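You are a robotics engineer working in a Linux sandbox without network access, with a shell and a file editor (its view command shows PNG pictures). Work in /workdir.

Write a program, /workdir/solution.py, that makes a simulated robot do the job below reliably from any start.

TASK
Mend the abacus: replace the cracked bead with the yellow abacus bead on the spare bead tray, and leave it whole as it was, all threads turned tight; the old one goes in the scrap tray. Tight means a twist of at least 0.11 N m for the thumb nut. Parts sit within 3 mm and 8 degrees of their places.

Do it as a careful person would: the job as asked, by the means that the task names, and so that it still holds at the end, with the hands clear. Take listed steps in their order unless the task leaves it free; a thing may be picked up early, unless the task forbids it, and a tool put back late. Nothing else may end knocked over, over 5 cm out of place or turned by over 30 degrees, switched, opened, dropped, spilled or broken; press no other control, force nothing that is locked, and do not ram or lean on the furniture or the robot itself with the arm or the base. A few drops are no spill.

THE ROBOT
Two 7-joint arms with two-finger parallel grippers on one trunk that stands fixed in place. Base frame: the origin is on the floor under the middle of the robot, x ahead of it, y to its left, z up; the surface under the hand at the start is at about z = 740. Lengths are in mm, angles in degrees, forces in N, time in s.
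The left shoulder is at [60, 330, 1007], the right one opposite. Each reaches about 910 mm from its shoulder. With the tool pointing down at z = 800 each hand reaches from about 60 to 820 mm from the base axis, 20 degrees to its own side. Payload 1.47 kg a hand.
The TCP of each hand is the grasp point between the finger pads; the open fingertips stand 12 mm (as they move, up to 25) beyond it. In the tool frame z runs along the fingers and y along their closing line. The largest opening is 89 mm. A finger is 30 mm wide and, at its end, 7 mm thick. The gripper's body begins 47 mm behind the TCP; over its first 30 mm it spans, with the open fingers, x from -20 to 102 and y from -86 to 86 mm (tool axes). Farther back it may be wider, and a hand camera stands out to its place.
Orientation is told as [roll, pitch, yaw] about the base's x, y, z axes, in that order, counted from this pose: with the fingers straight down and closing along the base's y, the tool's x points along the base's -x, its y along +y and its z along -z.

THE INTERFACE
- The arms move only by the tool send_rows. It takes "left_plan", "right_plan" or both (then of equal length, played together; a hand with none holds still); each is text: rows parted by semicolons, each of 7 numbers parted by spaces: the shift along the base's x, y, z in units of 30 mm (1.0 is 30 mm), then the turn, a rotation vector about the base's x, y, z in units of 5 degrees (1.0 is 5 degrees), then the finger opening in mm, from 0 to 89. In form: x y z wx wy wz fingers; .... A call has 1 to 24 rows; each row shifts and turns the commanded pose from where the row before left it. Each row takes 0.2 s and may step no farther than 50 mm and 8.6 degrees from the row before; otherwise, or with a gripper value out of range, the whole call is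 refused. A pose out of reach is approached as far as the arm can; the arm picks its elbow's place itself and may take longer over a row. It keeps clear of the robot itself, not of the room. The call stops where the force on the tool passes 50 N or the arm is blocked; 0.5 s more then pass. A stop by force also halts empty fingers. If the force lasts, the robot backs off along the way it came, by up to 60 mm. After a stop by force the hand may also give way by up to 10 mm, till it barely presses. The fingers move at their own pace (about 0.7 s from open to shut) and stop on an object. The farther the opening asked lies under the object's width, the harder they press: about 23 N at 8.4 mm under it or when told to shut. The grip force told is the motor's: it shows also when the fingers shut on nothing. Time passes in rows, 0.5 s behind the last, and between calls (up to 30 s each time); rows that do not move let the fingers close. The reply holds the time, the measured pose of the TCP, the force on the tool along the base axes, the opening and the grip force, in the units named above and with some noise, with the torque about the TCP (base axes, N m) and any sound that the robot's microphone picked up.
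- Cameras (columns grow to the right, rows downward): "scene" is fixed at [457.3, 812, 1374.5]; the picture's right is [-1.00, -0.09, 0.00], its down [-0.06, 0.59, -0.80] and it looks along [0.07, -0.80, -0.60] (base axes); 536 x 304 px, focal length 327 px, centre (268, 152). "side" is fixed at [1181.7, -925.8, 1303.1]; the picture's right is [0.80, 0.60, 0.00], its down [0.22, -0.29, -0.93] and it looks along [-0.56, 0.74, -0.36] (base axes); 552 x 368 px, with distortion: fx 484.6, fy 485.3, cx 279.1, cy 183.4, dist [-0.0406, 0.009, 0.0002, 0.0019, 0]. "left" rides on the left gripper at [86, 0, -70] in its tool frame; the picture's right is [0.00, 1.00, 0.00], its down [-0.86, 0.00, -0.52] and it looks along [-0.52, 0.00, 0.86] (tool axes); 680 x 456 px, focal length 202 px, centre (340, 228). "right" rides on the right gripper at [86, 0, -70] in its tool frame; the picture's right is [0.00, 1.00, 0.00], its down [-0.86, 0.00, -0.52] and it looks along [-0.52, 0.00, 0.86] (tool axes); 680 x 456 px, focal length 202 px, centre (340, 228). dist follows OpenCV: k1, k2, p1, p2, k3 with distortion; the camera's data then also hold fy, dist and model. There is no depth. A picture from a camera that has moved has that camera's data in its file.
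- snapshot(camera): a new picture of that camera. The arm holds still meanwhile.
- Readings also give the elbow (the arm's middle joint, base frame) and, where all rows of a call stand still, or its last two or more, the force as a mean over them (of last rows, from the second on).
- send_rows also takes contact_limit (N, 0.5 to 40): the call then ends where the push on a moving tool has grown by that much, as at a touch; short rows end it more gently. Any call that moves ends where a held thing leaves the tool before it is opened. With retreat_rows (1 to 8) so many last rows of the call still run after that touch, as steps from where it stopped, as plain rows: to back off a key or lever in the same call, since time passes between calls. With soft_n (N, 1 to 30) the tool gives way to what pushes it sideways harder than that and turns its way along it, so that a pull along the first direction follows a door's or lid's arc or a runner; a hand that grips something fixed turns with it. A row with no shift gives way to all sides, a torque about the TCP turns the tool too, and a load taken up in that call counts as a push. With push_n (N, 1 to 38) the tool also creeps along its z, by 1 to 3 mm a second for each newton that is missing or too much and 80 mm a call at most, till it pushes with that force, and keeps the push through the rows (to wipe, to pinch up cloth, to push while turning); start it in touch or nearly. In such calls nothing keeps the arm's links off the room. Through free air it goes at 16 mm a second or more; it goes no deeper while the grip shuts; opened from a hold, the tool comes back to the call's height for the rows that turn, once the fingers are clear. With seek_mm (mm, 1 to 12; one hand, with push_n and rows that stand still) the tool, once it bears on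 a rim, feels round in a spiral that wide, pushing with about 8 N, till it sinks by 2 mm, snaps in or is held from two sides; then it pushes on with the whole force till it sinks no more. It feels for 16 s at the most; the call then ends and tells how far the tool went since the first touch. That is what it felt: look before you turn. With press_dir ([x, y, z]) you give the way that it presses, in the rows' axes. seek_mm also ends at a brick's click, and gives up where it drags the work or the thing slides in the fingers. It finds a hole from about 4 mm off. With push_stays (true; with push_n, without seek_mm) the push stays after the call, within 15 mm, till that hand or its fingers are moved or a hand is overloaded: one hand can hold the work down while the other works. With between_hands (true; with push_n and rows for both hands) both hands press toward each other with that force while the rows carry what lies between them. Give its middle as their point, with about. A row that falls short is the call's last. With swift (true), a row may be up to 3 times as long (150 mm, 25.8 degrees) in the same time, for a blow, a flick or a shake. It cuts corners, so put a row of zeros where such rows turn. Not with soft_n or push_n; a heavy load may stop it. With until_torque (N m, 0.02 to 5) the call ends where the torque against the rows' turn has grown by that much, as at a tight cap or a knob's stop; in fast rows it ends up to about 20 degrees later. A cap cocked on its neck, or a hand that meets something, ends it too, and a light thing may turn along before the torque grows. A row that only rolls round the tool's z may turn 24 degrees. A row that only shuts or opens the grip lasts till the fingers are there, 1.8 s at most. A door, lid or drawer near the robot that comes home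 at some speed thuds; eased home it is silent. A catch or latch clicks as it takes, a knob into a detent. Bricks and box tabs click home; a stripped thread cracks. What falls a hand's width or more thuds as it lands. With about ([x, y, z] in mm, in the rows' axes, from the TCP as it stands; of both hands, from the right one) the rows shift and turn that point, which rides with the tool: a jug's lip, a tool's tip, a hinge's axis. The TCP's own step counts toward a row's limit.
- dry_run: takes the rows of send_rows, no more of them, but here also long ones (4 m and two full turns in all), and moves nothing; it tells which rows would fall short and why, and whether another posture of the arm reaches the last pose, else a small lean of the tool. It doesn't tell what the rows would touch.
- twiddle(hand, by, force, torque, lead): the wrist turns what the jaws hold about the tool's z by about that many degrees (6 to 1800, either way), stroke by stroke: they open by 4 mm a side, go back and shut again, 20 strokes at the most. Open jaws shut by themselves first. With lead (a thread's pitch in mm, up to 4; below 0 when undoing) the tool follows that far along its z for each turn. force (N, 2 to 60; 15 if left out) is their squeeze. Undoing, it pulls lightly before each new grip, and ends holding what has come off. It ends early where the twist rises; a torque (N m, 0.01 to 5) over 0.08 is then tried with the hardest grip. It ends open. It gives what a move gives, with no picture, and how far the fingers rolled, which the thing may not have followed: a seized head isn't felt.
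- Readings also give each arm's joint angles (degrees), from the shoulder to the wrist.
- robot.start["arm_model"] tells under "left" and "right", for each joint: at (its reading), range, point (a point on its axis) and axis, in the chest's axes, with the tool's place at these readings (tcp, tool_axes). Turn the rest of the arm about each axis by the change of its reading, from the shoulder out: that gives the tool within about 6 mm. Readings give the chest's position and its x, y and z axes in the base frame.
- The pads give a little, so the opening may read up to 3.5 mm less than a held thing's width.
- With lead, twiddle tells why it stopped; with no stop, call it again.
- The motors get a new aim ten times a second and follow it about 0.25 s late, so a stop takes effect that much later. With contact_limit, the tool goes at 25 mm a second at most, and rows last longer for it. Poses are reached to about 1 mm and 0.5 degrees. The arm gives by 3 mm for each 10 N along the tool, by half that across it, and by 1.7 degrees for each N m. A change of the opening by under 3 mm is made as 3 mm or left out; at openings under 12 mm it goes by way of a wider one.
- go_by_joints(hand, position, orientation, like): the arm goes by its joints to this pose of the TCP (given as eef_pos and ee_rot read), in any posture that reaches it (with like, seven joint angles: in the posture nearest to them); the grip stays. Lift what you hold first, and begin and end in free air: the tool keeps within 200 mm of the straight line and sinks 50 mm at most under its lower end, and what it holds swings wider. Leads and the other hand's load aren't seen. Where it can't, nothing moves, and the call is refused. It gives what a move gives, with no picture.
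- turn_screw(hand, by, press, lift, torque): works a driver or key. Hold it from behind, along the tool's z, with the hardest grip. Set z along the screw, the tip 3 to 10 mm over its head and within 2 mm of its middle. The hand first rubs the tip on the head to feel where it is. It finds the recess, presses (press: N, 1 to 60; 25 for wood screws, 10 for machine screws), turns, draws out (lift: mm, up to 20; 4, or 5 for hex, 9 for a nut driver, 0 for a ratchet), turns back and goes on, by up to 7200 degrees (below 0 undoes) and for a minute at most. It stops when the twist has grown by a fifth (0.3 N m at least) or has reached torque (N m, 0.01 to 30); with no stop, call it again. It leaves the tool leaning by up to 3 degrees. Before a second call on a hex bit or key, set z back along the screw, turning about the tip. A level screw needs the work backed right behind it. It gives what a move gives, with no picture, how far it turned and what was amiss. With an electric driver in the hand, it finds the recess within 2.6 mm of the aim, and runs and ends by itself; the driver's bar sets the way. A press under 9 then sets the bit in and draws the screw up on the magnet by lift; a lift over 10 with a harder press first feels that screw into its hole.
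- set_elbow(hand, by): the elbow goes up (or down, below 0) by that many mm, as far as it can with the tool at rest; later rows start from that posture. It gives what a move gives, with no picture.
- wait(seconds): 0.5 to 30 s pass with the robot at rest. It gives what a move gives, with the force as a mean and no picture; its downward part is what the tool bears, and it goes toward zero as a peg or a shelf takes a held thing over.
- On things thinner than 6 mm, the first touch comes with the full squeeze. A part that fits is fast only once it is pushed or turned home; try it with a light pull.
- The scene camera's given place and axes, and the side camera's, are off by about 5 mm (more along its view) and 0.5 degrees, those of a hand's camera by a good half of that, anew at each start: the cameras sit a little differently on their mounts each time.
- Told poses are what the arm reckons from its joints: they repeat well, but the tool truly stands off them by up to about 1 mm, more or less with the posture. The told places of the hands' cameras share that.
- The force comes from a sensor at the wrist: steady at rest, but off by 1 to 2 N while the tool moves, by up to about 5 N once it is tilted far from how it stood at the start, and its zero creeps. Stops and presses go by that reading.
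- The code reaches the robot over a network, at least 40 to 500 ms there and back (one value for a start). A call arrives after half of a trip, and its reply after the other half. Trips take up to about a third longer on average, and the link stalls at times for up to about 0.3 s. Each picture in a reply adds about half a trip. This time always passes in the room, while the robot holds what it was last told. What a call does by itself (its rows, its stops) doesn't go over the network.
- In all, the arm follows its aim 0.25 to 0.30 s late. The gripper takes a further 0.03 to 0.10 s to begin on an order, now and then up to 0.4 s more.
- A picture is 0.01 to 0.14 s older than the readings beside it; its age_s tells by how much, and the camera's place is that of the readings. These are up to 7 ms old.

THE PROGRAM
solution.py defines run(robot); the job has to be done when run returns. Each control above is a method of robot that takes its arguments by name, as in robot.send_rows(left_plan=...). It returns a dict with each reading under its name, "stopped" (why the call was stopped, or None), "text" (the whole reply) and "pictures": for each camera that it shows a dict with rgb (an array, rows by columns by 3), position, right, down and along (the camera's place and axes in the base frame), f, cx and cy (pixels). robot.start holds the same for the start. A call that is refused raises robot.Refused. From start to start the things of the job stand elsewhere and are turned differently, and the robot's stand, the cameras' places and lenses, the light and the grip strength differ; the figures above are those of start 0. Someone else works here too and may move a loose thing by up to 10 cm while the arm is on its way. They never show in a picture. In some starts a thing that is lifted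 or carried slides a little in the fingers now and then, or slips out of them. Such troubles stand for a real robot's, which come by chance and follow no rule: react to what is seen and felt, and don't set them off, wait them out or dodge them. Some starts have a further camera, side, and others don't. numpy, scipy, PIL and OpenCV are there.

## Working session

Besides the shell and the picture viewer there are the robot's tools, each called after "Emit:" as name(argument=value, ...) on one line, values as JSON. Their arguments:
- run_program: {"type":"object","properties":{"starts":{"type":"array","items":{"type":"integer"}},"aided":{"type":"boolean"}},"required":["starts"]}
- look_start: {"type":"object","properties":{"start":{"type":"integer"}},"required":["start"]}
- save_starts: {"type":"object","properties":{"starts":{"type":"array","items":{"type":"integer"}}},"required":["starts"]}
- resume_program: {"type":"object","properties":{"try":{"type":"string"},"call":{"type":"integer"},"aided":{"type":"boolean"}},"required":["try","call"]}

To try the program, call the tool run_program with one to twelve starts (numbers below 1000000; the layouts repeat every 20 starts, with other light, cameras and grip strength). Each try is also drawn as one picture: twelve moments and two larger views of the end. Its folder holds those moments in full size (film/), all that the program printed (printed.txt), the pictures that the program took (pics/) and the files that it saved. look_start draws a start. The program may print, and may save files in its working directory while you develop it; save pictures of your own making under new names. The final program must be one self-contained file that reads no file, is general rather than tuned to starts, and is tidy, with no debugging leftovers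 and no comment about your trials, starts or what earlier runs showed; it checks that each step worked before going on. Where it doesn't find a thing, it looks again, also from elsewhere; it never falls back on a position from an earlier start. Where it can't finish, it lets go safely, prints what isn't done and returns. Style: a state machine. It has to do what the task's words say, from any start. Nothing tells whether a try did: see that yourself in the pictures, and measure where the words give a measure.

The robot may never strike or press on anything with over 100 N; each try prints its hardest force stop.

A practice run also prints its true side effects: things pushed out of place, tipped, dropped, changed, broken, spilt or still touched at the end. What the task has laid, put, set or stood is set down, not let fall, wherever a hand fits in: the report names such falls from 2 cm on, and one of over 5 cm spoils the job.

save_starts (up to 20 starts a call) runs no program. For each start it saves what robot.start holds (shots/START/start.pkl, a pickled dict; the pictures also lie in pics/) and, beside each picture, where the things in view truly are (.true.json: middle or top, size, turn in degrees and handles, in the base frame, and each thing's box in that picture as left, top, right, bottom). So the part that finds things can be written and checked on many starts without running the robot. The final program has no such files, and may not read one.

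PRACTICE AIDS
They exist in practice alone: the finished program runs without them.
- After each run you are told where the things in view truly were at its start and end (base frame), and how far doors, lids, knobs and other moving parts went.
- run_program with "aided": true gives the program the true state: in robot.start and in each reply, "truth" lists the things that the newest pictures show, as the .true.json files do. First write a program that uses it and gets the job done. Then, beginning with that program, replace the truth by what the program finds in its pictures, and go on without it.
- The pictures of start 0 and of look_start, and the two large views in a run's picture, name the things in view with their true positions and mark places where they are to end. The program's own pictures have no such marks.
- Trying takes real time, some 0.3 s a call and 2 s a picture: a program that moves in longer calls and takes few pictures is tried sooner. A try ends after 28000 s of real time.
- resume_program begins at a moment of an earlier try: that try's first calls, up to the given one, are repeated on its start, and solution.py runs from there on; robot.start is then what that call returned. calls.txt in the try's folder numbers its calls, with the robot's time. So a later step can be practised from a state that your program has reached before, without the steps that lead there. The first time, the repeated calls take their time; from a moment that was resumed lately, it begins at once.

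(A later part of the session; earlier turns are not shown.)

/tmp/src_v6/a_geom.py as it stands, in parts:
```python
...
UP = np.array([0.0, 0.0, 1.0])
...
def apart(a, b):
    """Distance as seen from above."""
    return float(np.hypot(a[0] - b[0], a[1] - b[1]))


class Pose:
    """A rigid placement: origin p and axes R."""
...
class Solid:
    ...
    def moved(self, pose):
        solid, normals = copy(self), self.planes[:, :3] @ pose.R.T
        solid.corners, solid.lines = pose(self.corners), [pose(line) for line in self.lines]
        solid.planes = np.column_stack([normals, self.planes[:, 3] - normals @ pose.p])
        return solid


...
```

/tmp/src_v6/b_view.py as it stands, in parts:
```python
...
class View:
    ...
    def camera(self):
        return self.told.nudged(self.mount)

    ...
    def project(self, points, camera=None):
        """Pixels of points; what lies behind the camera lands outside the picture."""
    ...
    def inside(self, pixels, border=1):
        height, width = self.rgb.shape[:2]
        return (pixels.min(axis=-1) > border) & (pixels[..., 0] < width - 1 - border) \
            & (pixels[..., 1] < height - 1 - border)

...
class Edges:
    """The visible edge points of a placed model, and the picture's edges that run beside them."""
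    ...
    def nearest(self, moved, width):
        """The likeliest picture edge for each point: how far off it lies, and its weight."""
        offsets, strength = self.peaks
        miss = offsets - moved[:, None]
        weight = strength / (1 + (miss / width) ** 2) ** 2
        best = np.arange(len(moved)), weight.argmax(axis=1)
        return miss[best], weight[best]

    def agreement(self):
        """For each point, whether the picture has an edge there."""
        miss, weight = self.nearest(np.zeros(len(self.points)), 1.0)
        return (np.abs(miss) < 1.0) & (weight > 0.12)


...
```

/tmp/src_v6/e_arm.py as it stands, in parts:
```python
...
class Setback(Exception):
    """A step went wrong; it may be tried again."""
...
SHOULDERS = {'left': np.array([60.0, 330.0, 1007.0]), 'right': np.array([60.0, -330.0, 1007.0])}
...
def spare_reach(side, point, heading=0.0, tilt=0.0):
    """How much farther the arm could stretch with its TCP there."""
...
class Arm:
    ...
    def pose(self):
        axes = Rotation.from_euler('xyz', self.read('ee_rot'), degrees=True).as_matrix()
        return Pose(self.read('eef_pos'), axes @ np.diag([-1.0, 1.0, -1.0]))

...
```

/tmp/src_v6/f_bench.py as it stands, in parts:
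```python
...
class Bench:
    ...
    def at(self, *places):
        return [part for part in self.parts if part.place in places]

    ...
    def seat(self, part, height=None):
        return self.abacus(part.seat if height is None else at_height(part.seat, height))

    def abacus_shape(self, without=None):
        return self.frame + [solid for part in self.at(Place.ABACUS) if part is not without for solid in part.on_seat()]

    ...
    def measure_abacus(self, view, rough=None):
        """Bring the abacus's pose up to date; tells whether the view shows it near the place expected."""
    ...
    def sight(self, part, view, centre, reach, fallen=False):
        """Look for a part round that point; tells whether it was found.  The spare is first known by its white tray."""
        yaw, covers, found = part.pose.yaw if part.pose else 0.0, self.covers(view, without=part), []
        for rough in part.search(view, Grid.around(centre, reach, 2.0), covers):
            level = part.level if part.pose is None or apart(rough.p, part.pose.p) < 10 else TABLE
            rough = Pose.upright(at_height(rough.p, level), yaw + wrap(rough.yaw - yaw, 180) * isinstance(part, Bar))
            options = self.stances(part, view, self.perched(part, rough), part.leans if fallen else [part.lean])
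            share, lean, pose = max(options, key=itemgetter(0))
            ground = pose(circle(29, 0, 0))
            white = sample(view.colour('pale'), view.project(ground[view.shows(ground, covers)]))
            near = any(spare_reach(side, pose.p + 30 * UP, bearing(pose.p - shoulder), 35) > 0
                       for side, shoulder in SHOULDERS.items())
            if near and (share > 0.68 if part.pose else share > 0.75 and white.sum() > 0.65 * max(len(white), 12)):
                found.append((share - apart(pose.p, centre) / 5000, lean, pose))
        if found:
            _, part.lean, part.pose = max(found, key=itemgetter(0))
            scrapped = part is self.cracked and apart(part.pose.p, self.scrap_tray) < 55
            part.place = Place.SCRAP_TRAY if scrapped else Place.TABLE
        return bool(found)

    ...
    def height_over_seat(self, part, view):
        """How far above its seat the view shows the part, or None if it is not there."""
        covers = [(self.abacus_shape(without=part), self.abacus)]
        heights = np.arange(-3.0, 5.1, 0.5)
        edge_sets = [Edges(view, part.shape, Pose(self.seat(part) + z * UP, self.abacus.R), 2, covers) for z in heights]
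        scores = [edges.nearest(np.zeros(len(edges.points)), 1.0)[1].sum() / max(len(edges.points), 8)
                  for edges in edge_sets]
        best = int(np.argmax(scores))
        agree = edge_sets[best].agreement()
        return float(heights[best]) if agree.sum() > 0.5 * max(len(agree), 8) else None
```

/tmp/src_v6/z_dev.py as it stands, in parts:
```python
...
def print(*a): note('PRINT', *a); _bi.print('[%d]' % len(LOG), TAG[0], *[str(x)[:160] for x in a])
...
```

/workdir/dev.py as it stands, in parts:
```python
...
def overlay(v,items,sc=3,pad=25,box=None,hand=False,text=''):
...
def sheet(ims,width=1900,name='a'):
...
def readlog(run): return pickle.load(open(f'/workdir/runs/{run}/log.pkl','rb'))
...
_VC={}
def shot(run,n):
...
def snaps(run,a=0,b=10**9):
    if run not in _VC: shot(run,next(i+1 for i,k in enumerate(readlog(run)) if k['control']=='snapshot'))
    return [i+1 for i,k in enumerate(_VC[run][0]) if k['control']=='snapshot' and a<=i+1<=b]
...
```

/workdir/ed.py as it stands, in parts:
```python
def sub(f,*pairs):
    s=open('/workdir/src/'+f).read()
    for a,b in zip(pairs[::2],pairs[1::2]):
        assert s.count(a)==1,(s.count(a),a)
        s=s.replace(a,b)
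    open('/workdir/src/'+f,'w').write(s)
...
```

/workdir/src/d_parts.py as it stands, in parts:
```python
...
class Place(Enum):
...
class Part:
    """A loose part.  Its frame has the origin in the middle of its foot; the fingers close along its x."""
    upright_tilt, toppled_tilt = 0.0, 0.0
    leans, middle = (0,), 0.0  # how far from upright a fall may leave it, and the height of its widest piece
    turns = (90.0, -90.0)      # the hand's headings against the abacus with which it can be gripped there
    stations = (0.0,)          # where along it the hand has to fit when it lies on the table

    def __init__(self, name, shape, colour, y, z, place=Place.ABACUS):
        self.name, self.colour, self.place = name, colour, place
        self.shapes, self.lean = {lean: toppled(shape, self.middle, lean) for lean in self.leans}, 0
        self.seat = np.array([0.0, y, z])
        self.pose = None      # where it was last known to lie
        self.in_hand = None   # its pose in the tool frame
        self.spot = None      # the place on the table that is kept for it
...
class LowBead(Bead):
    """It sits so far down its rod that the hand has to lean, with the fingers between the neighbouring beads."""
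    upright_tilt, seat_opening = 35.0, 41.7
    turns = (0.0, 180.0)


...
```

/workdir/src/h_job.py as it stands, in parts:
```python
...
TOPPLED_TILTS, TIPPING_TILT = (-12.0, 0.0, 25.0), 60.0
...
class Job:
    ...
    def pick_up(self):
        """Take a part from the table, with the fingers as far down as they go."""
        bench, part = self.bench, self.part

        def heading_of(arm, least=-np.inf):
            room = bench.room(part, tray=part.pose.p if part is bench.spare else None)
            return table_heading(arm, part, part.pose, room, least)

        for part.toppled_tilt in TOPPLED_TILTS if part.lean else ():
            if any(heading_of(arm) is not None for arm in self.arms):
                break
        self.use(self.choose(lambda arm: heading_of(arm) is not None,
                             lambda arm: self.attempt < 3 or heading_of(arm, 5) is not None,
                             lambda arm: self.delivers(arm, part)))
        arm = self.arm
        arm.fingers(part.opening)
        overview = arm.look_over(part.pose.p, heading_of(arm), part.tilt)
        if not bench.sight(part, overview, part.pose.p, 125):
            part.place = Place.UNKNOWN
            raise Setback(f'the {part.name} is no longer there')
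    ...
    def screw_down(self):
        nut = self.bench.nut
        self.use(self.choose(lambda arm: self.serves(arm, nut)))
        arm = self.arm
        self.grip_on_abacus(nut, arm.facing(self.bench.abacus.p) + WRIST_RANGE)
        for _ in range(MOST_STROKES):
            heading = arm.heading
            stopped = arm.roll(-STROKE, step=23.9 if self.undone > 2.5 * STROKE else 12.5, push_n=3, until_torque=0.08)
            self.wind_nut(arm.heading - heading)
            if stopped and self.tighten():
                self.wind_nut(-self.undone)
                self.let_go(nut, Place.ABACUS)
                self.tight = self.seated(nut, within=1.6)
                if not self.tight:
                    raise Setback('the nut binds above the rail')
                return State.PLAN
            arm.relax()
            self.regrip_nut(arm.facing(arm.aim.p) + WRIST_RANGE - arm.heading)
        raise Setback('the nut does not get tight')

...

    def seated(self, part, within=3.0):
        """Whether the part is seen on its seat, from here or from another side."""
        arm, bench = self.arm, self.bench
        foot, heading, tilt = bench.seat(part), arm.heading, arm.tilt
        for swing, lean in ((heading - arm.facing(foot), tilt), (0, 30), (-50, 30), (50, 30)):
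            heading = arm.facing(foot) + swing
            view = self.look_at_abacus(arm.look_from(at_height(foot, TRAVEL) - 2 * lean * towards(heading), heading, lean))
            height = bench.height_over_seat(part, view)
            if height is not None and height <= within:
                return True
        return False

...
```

```bash
cd /workdir; python3 - <<'EOF'
from dev import *
ims=[]
for run,n in (('027_start109',262),('027_start109',264),('027_start109',268),('027_start105',261)):
    ns=snaps(run,n-1,n); v,b=shot(run,ns[-1]); b.measure_abacus(v); p=b.spare
    covers=[(b.abacus_shape(without=p),b.abacus)]
    hs=np.arange(-3,5.1,1); es=[Edges(v,p.shape,Pose(b.seat(p)+z*UP,b.abacus.R),2,covers) for z in hs]
    print(run,ns,[round(float(e.nearest(np.zeros(len(e.points)),1.0)[1].sum()/max(len(e.points),8)),2) for e in es],[round(float(e.agreement().mean()),2) for e in es],len(es[0].points))
    ims.append(overlay(v,[(p.shape,Pose(b.seat(p),b.abacus.R),covers)],sc=5,pad=25))
sheet(ims)
EOF
```

```text
027_start109 [262] [0.69, 0.72, 0.76, 0.78, 0.82, 0.85, 0.87, 0.88, 0.87] [0.93, 1.0, 1.0, 1.0, 1.0, 1.0, 1.0, 1.0, 1.0] 28
027_start109 [264] [0.69, 0.72, 0.76, 0.79, 0.83, 0.85, 0.88, 0.89, 0.89] [1.0, 1.0, 1.0, 1.0, 1.0, 1.0, 1.0, 1.0, 1.0] 28
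027_start109 [268] [0.7, 0.74, 0.77, 0.8, 0.83, 0.85, 0.86, 0.86, 0.85] [1.0, 1.0, 1.0, 1.0, 1.0, 1.0, 1.0, 1.0, 1.0] 28
027_start105 [261] [0.77, 0.78, 0.78, 0.77, 0.76, 0.75, 0.72, 0.7, 0.66] [1.0, 1.0, 1.0, 1.0, 1.0, 1.0, 1.0, 0.88, 0.84] 25
```

View /workdir/v/a.png

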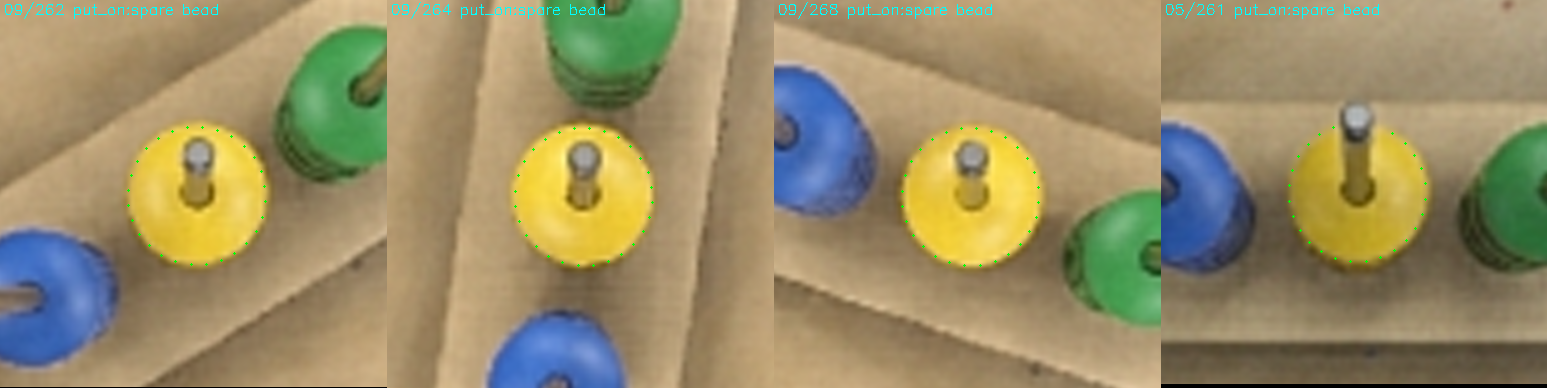

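```bash
cd /workdir; cat > /tmp/e.py <<'EOF'
from ed import *
sub('d_parts.py',
"""    stations = (0.0,)          # where""", """    leeway = 3.0               # how far above or below its seat a picture may show it
    stations = (0.0,)          # where""",
"""    upright_tilt, seat_opening = 35.0, 41.7
""", """    upright_tilt, seat_opening, leeway = 35.0, 41.7, 8.0
""")
sub('f_bench.py',
"heights = np.arange(-3.0, 5.1, 0.5)", "heights = np.arange(-15, 11) * part.leeway / 6")
sub('h_job.py',
"def seated(self, part, within=3.0):", "def seated(self, part, highest=None):",
"if height is not None and height <= within:", "if height is not None and -part.leeway <= height <= (highest or part.leeway):",
"self.seated(nut, within=1.6)", "self.seated(nut, highest=1.6)")
EOF
python3 /tmp/e.py; cat > t30.py <<'EOF'
from dev import *
import dev
for run in sys.argv[1:]:
    L=readlog(run); out={}
    for n in snaps(run):
        k=L[n-1]
        if not k['bench'] or not k['bench']['abacus'] or 'scene' in k['pics']: continue
        pl=[p[0] for p in k['bench']['parts']]
        if k['tag'].startswith('put_on') and 'HAND' not in pl:
            v,b=shot(run,n); p=b.at(Place.UNKNOWN)[0]
            if b.measure_abacus(v): out.setdefault('on '+p.name.split()[-2 if 'bead' in p.name else -1],[]).append(b.height_over_seat(p,v))
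        elif pl[5]=='TABLE' and pl[6]!='ABACUS' and pl[7]!='ABACUS' and k['tag'].startswith(('put_on:spare','scrap')):
            v,b=shot(run,n)
            if apart(v.camera.p,b.abacus.p)<220 and b.measure_abacus(v): out.setdefault('three',[]).append((int(apart(v.camera.p,b.abacus.p)),b.height_over_seat(b.spare,v)))
    print(run[-3:],{a:[x if x is None else np.round(x,1).tolist() if not isinstance(x,tuple) else (x[0],x[1] and round(x[1])) for x in c] for a,c in out.items()}); dev._VC.clear()
EOF
python3 t30.py 027_start10{0,1,2,3,4,5,6,7,8,9} 027_start110 | cut -c1-260
python3 - <<'EOF'
from dev import *
v,b=shot('027_start111',126); print(b.nut.pose.p,b.nut.pose.yaw); P=b.nut.pose
v,b=shot('027_start111',119); px=v.project(P.p+10*UP); print(px)
sheet([overlay(v,[],1,box=(0,0,680,456)),overlay(v,[],6,box=(max(0,px[0]-40),max(0,px[1]-40),px[0]+40,px[1]+40))])
EOF
```

```text
100 {'three': [(36, -16), (24, None)], 'on spare': [-2.7], 'on beam': [0.0], 'on red': [-0.5, -0.5, -1.5], 'on rail': [0.0], 'on nut': [-0.5]}
101 {'three': [(35, -16), (23, None)], 'on spare': [2.7], 'on beam': [0.0], 'on red': [0.0, 0.0, 1.0], 'on rail': [0.0], 'on nut': [-1.0]}
102 {'three': [(36, -16), (22, None)], 'on spare': [-1.3], 'on beam': [1.0], 'on red': [-0.5, 1.5, 0.0], 'on rail': [0.0], 'on nut': [-1.0]}
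103 {'three': [(34, -16), (25, None)], 'on spare': [-1.3], 'on beam': [2.5], 'on red': [1.0, 0.0, 0.0], 'on rail': [0.5], 'on nut': [-0.5]}
104 {'three': [(32, -16), (26, None)], 'on spare': [-2.7], 'on beam': [0.5], 'on red': [0.0, -1.0, 0.5], 'on rail': [0.0], 'on nut': [0.0]}
105 {'three': [(31, -16), (28, None)], 'on spare': [-1.3], 'on beam': [0.0], 'on red': [0.0, 0.5, 1.0], 'on rail': [-0.5], 'on nut': [-0.5]}
106 {'three': [(34, -16), (26, None)], 'on spare': [0.0], 'on beam': [-0.5], 'on red': [1.0, 0.5, 0.0], 'on rail': [0.0], 'on nut': [-1.0]}
107 {'three': [(31, -16), (28, None)], 'on spare': [2.7], 'on beam': [0.5], 'on red': [-0.5, 0.0, 0.0], 'on rail': [0.0], 'on nut': [-2.0]}
108 {'three': [(34, -16), (25, None)], 'on spare': [0.0], 'on beam': [0.0], 'on red': [-0.5, -0.5, 0.0], 'on rail': [-0.5], 'on nut': [-1.0]}
109 {'three': [(33, -16), (24, None)], 'on spare': [4.0, 4.0, 5.3, 2.7], 'on beam': [0.0], 'on red': [-0.5, 1.0, -1.0], 'on rail': [-0.5], 'on nut': [-1.5]}
110 {'three': [(33, -16), (26, None)], 'on spare': [-1.3], 'on beam': [0.5], 'on red': [1.5, 1.5, 1.0], 'on rail': [0.0], 'on nut': [-1.0]}
[801.38 580.8  740.01] 46.67342275609835
[271.37   9.  ]
```

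View /workdir/v/a.png

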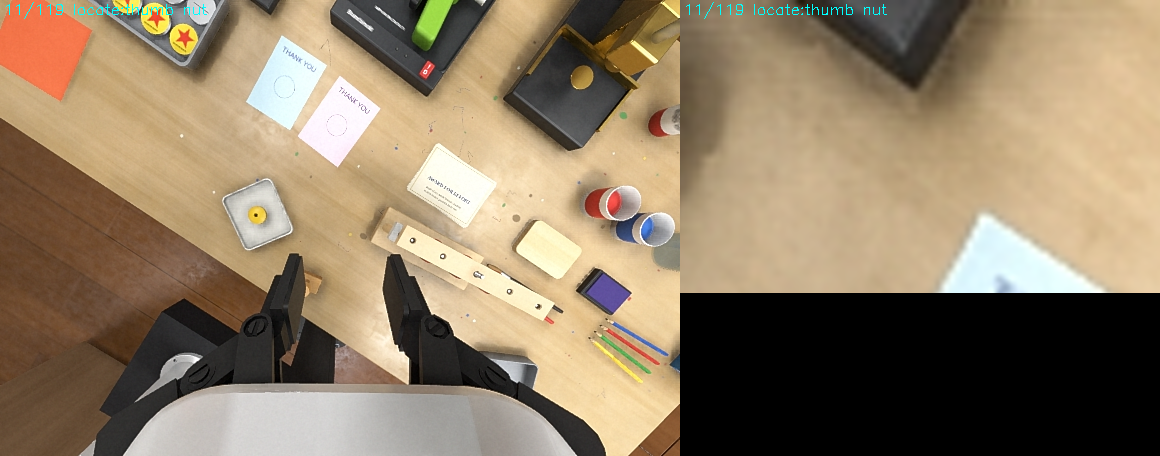

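```bash
cd /workdir; cat > /tmp/e.py <<'EOF'
from ed import *
sub('f_bench.py',
"""            if near and (share""", """            whole = view.inside(view.project(ground)).all()
            if near and whole and (share""")
sub('h_job.py',
"""        for part.toppled_tilt in TOPPLED_TILTS if part.lean else ():
            if any(heading_of(arm) is not None for arm in self.arms):
                break
""", """        for part.toppled_tilt in TOPPLED_TILTS:
            if any(heading_of(arm) is not None for arm in self.arms):
                break
        else:
            part.place = Place.UNKNOWN
            raise Setback(f'the {part.name} lies out of reach')
""")
EOF
python3 /tmp/e.py; cat > t31.py <<'EOF'
from dev import *
for d in sorted(glob.glob('runs/027*')+glob.glob('runs/018*')+glob.glob('runs/012*')):
    L=readlog(d[5:]); seen={}; moved=[]
    for k in L:
        if k['bench']:
            for i,(pl,pose,*_) in enumerate(k['bench']['parts']):
                if pl=='TABLE' and pose is not None:
                    if i in seen and apart(seen[i][-1],pose[0])>15: moved.append((i,(pose[0]-seen[i][-1])[:2].round().tolist()))
                    seen.setdefault(i,[]).append(pose[0])
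    out=[]
    for i in (0,1,2,5):
        if i in seen:
            p=seen[i][0]; out.append('%s(%d,%d) %d'%('NRr  B'[i],p[0],p[1],max(spare_reach(s,p+86*UP) for s in SHOULDERS)))
    print(d[5:],'  '.join(out),moved)
EOF
python3 t31.py; grep -h "PRINT" runs/0{12,15,17,18,27}*/notes.txt | sed 's/.*PRINT//' | cut -c1-70 | sort | uniq -c | sort -rn | head -40
```

```text
012_start40 N(586,282) 191  R(658,209) 110  r(732,211) 37  B(502,41) 192 [(5, [-47.0, -82.0])]
012_start41 N(742,258) 35  R(682,174) 79  r(701,103) 39  B(645,521) 104 []
012_start42 N(502,29) 186  R(598,342) 181  r(671,342) 107  B(706,102) 35 []
012_start43 N(599,-66) 120  R(538,78) 179  r(520,8) 157  B(597,522) 149 []
012_start44 N(633,52) 83  R(490,-53) 208  r(560,-72) 156  B(526,497) 224 []
012_start46 N(658,5) 40  R(598,570) 131  r(661,606) 57  B(526,16) 158 []
012_start47 N(478,-210) 283  R(622,126) 122  r(693,125) 53  B(538,425) 231 []
012_start50 N(586,317) 193  R(563,209) 202  r(634,228) 135  B(633,41) 79 []
012_start53 N(730,-257) 47  R(645,-414) 128  r(708,-378) 69  B(646,-522) 104 []
012_start54 N(609,125) 134  R(478,-5) 190  r(529,-56) 175  B(526,77) 190 []
012_start55 N(502,-30) 185  R(598,-473) 163  r(667,-455) 98  B(598,-570) 130 []
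012_start58 N(418,78) 280  R(538,-18) 149  r(573,-81) 148  B(514,137) 226 []
018_start80 N(718,282) 61  R(658,209) 110  r(729,191) 36  B(513,54) 189 []
018_start83 N(694,426) 79  R(537,41) 162  r(538,-30) 154  B(597,521) 149 []
018_start86 N(658,6) 41  R(598,570) 130  r(660,607) 57  B(514,18) 169 []
018_start88 N(525,246) 246  R(657,257) 118  r(721,293) 57  B(550,521) 193 []
018_start96 N(586,-90) 142  R(573,65) 142  r(625,15) 72  B(562,197) 200 []
018_start97 N(633,-41) 78  R(635,161) 121  r(686,213) 82  B(502,402) 270 []
027_start100 N(717,282) 61  R(658,209) 110  r(728,190) 36  B(514,53) 188 []
027_start101 N(742,257) 34  R(683,174) 78  r(700,103) 40  B(634,522) 115 []
027_start102 N(502,41) 192  R(598,341) 181  r(670,340) 109  B(694,89) 43 []
027_start103 N(611,-65) 109  R(538,65) 173  r(520,-3) 154  B(597,522) 149 []
027_start104 N(693,245) 81  R(489,-42) 203  r(551,-79) 166  B(610,-6) 82 []
027_start105 N(634,281) 144  R(634,522) 115  r(698,558) 42  B(731,246) 44 [(5, [-63.0, -6.0])]
027_start106 N(658,5) 40  R(599,569) 130  r(661,606) 57  B(513,17) 169 []
027_start107 N(478,-210) 283  R(621,126) 123  r(694,124) 52  B(551,425) 219 []
027_start108 N(682,197) 84  R(658,269) 119  r(728,288) 50  B(490,173) 261 []
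027_start109 N(562,-54) 147  R(418,102) 293  r(437,33) 237  B(682,306) 97 [(5, [47.0, -25.0])]
027_start110 N(622,6) 72  R(562,197) 200  r(625,161) 129  B(646,245) 128 []
027_start111 N(801,580) -60  R(465,29) 214  r(484,-40) 203  B(706,246) 69 []
     38  The abacus is mended: the spare bead is on, the nut is tight and the 
     21  pick_up: neither arm reaches there
     14  unscrew: the left arm did not get there: out of reach
     10  screw_down: the left arm did not get there: out of reach
      7  scrap: the cracked bead is not to be seen in the scrap tray
      6  screw_down: the right arm did not get there: out of reach
      5  park: go_by_joints was refused: it found no way there; nothing moved
      4  recover: the left arm fell short
      4  put_on: the thumb nut stopped 4 mm short
      4  Not done: the thumb nut is not in its place; the top rail is not in i
      2  put_on: the thumb nut stopped 5 mm short
      2  put_on: the second red bead stopped 53 mm short
      2  put_on: the left arm did not get there: out of reach
      2  put_on: the first red bead stopped 40 mm short
      2  put_on: the abacus has moved
      2  pick_up: the part slipped out of the fingers
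      2  pick_up: the left arm did not get there: out of reach
      2  pick_up: the beam has moved
      2  Not done: the cracked bead is not in its place; the spare bead is not
      1  unscrew: the nut does not come off
      1  take_off: the part slipped out of the fingers
      1  take_off: the left arm did not get there: out of reach
      1  take_off: the abacus has moved
      1  screw_down: the right arm fell short
      1  screw_down: the left arm fell short
      1  put_on: the top rail stopped 10 mm short
      1  put_on: the thumb nut stopped 3 mm short
      1  put_on: the third red bead stopped 41 mm short
      1  put_on: the third red bead stopped 40 mm short
      1  put_on: the second red bead stopped 55 mm short
      1  put_on: the second red bead stopped 54 mm short
      1  put_on: the second red bead stopped 42 mm short
      1  put_on: the right arm did not get there: out of reach
      1  put_back: the left arm did not get there: out of reach
      1  pick_up: the fingers met something above the beam
      1  park: the part slipped out of the fingers
      1  park: the left arm did not get there: out of reach
      1  fetch_closer: the left arm did not get there: out of reach
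      1  Not done: the thumb nut is not in its place; the nut is not tight
```

```bash
cd /workdir && ls && wc -l src/*.py && cat src/g_plan.py
```

```text
calls.py
dev.py
e1.py
e2.py
e3.py
e4.py
e5.py
e6.py
e7.py
ed.py
held.py
lib0.py
m1.py
mk.sh
mont.py
ortho.py
pics
runs
shots
shots.py
solution.py
src
start0
summ.py
t1.py
t10.py
t11.py
t12.py
t13.py
t14.py
t15.py
t16.py
t17.py
t18.py
t19.py
t2.py
t20.py
t21.py
t22.py
t23.py
t24.py
t25.py
t26.py
t27.py
t28.py
t29.py
t3.py
t30.py
t31.py
t4.py
t5.py
t6.py
t7.py
t8.py
t9.py
v
x0.py
x1.py
x2.py
x3.py
  194 src/a_geom.py
  273 src/b_view.py
  188 src/c_find.py
  134 src/d_parts.py
  251 src/e_arm.py
  163 src/f_bench.py
   75 src/g_plan.py
  648 src/h_job.py
   65 src/z_dev.py
 1991 total


# ---------------------------------------------------------------- choosing grips and places

def seat_heading(bench, arm, part):
    """The heading with which that arm serves the part's seat, or None."""
    foot, options = bench.seat(part, CLEAR_OF_RODS), []
    for turn_angle in part.turns:
        heading = arm.unwound(bench.abacus.yaw + turn_angle, foot)
        wound = abs(heading - arm.facing(foot))
        if wound < WRIST_RANGE - 15 - part.tilt and arm.reaches(part.tcp(foot, heading), heading, part.tilt):
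            options.append((turn_angle != part.turn, wound, heading))
    return min(options)[2] if options else None


def table_heading(arm, part, pose, room, least=-np.inf):
    """The heading that leaves that arm's hand most room at a part lying there, or None."""
    options = []
    for heading, penalty in part.headings(pose):
        heading = arm.unwound(heading, pose.p)
        wound = abs(heading - arm.facing(pose.p))
        above = part.tcp(pose.p, heading) + 60 * UP
        if wound < WRIST_RANGE - 15 - max(part.tilt, 0) and arm.reaches(above, heading, part.tilt):
            clearances = room.clearances(part.hand_around(heading), pose.p[None]).clip(max=25)
            if clearances.min() >= least:
                options.append((clearances.min() + clearances[1:].sum() / 2 - wound / 20 - penalty, heading))
    return max(options)[1] if options else None


def spot_clearance(part, room, places, heading):
    outline = part.outline(Pose.upright(np.zeros(3), heading - 90))
    return np.minimum(room.clearance(np.vstack([outline, part.hand_around(heading)]), places),
                      room.inland(outline, places) - 20)


def free_spot(bench, arms, part, room):
    """A place near the abacus where the first arm can set the part down, and where all can take it up."""
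    places = Grid((250, 900), (-750, 950), 12.0).points(TABLE).reshape(-1, 3)
    places = places[(room.clearance(np.zeros((1, 3)), places) > 20) & (room.inland(np.zeros((1, 3)), places) > 30)]
    headings, costs = np.arange(-135.0, 136.0, 15.0), []
    for arm in arms:
        away = places - SHOULDERS[arm.side]
        cost = np.full((len(headings), len(places)), np.inf)
        for row, heading in zip(cost, headings):
            wound = np.abs(heading - bearing(away.T))
            stretch = np.min([spare_reach(arm.side, part.tcp(places + station * towards(heading), heading) + 60 * UP,
                                          heading, part.tilt) for station in part.stations], axis=0)
            usable = (wound < 100 - part.tilt) & (stretch > 35) & (np.hypot(*away.T[:2]) > 350 + 3 * part.tilt)
            if usable.any():
                clearance = spot_clearance(part, room, places[usable], heading)
                row[usable] = np.where(clearance > 8, wound[usable] / 10 - 3 * np.minimum(clearance, 20), np.inf)
        costs.append(cost)
    total = costs[0] + sum(cost.min(axis=0) for cost in costs[1:]) + np.linalg.norm(places - bench.abacus.p, axis=1) / 8 \
        - np.minimum(room.inland(np.zeros((1, 3)), places), 160) / 5
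    if not np.isfinite(total).any():
        raise Setback(f'there is no room to set the {part.name} down')
    heading, place = np.unravel_index(total.argmin(), total.shape)
    return Pose.upright(places[place], headings[heading] - 90)


def tool_for(part, foot, heading):
    """The TCP, heading and tilt that stand the held part upright at foot, turned as that heading means it to be."""
    up = part.in_hand.R[:, 2]
    tilt = np.degrees(np.arctan2(up[0], -up[2]))
    heading += wrap(heading - 90 - Pose(foot, tool_axes(heading, tilt) @ part.in_hand.R).yaw, 180)
    return foot - tool_axes(heading, tilt) @ part.in_hand.p, heading, tilt


def free_shift(bench, cost_of):
    """The cheapest shift of the abacus that ends on free table; cost_of prices an array of shifts."""
    shifts = Grid.around(np.zeros(2), 160, 4.0).points(0.0).reshape(-1, 3)
    base = box_corners((-40, 0, 40), np.linspace(-110, 110, 12), (0,)) @ bench.abacus.R.T
    room, places = bench.room(abacus=False), bench.abacus.p + shifts
    cost = np.where((room.clearance(base, places) > 6) & (room.inland(base, places) > 3), cost_of(shifts), np.inf)
    return shifts[cost.argmin()] if np.isfinite(cost).any() else None
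```

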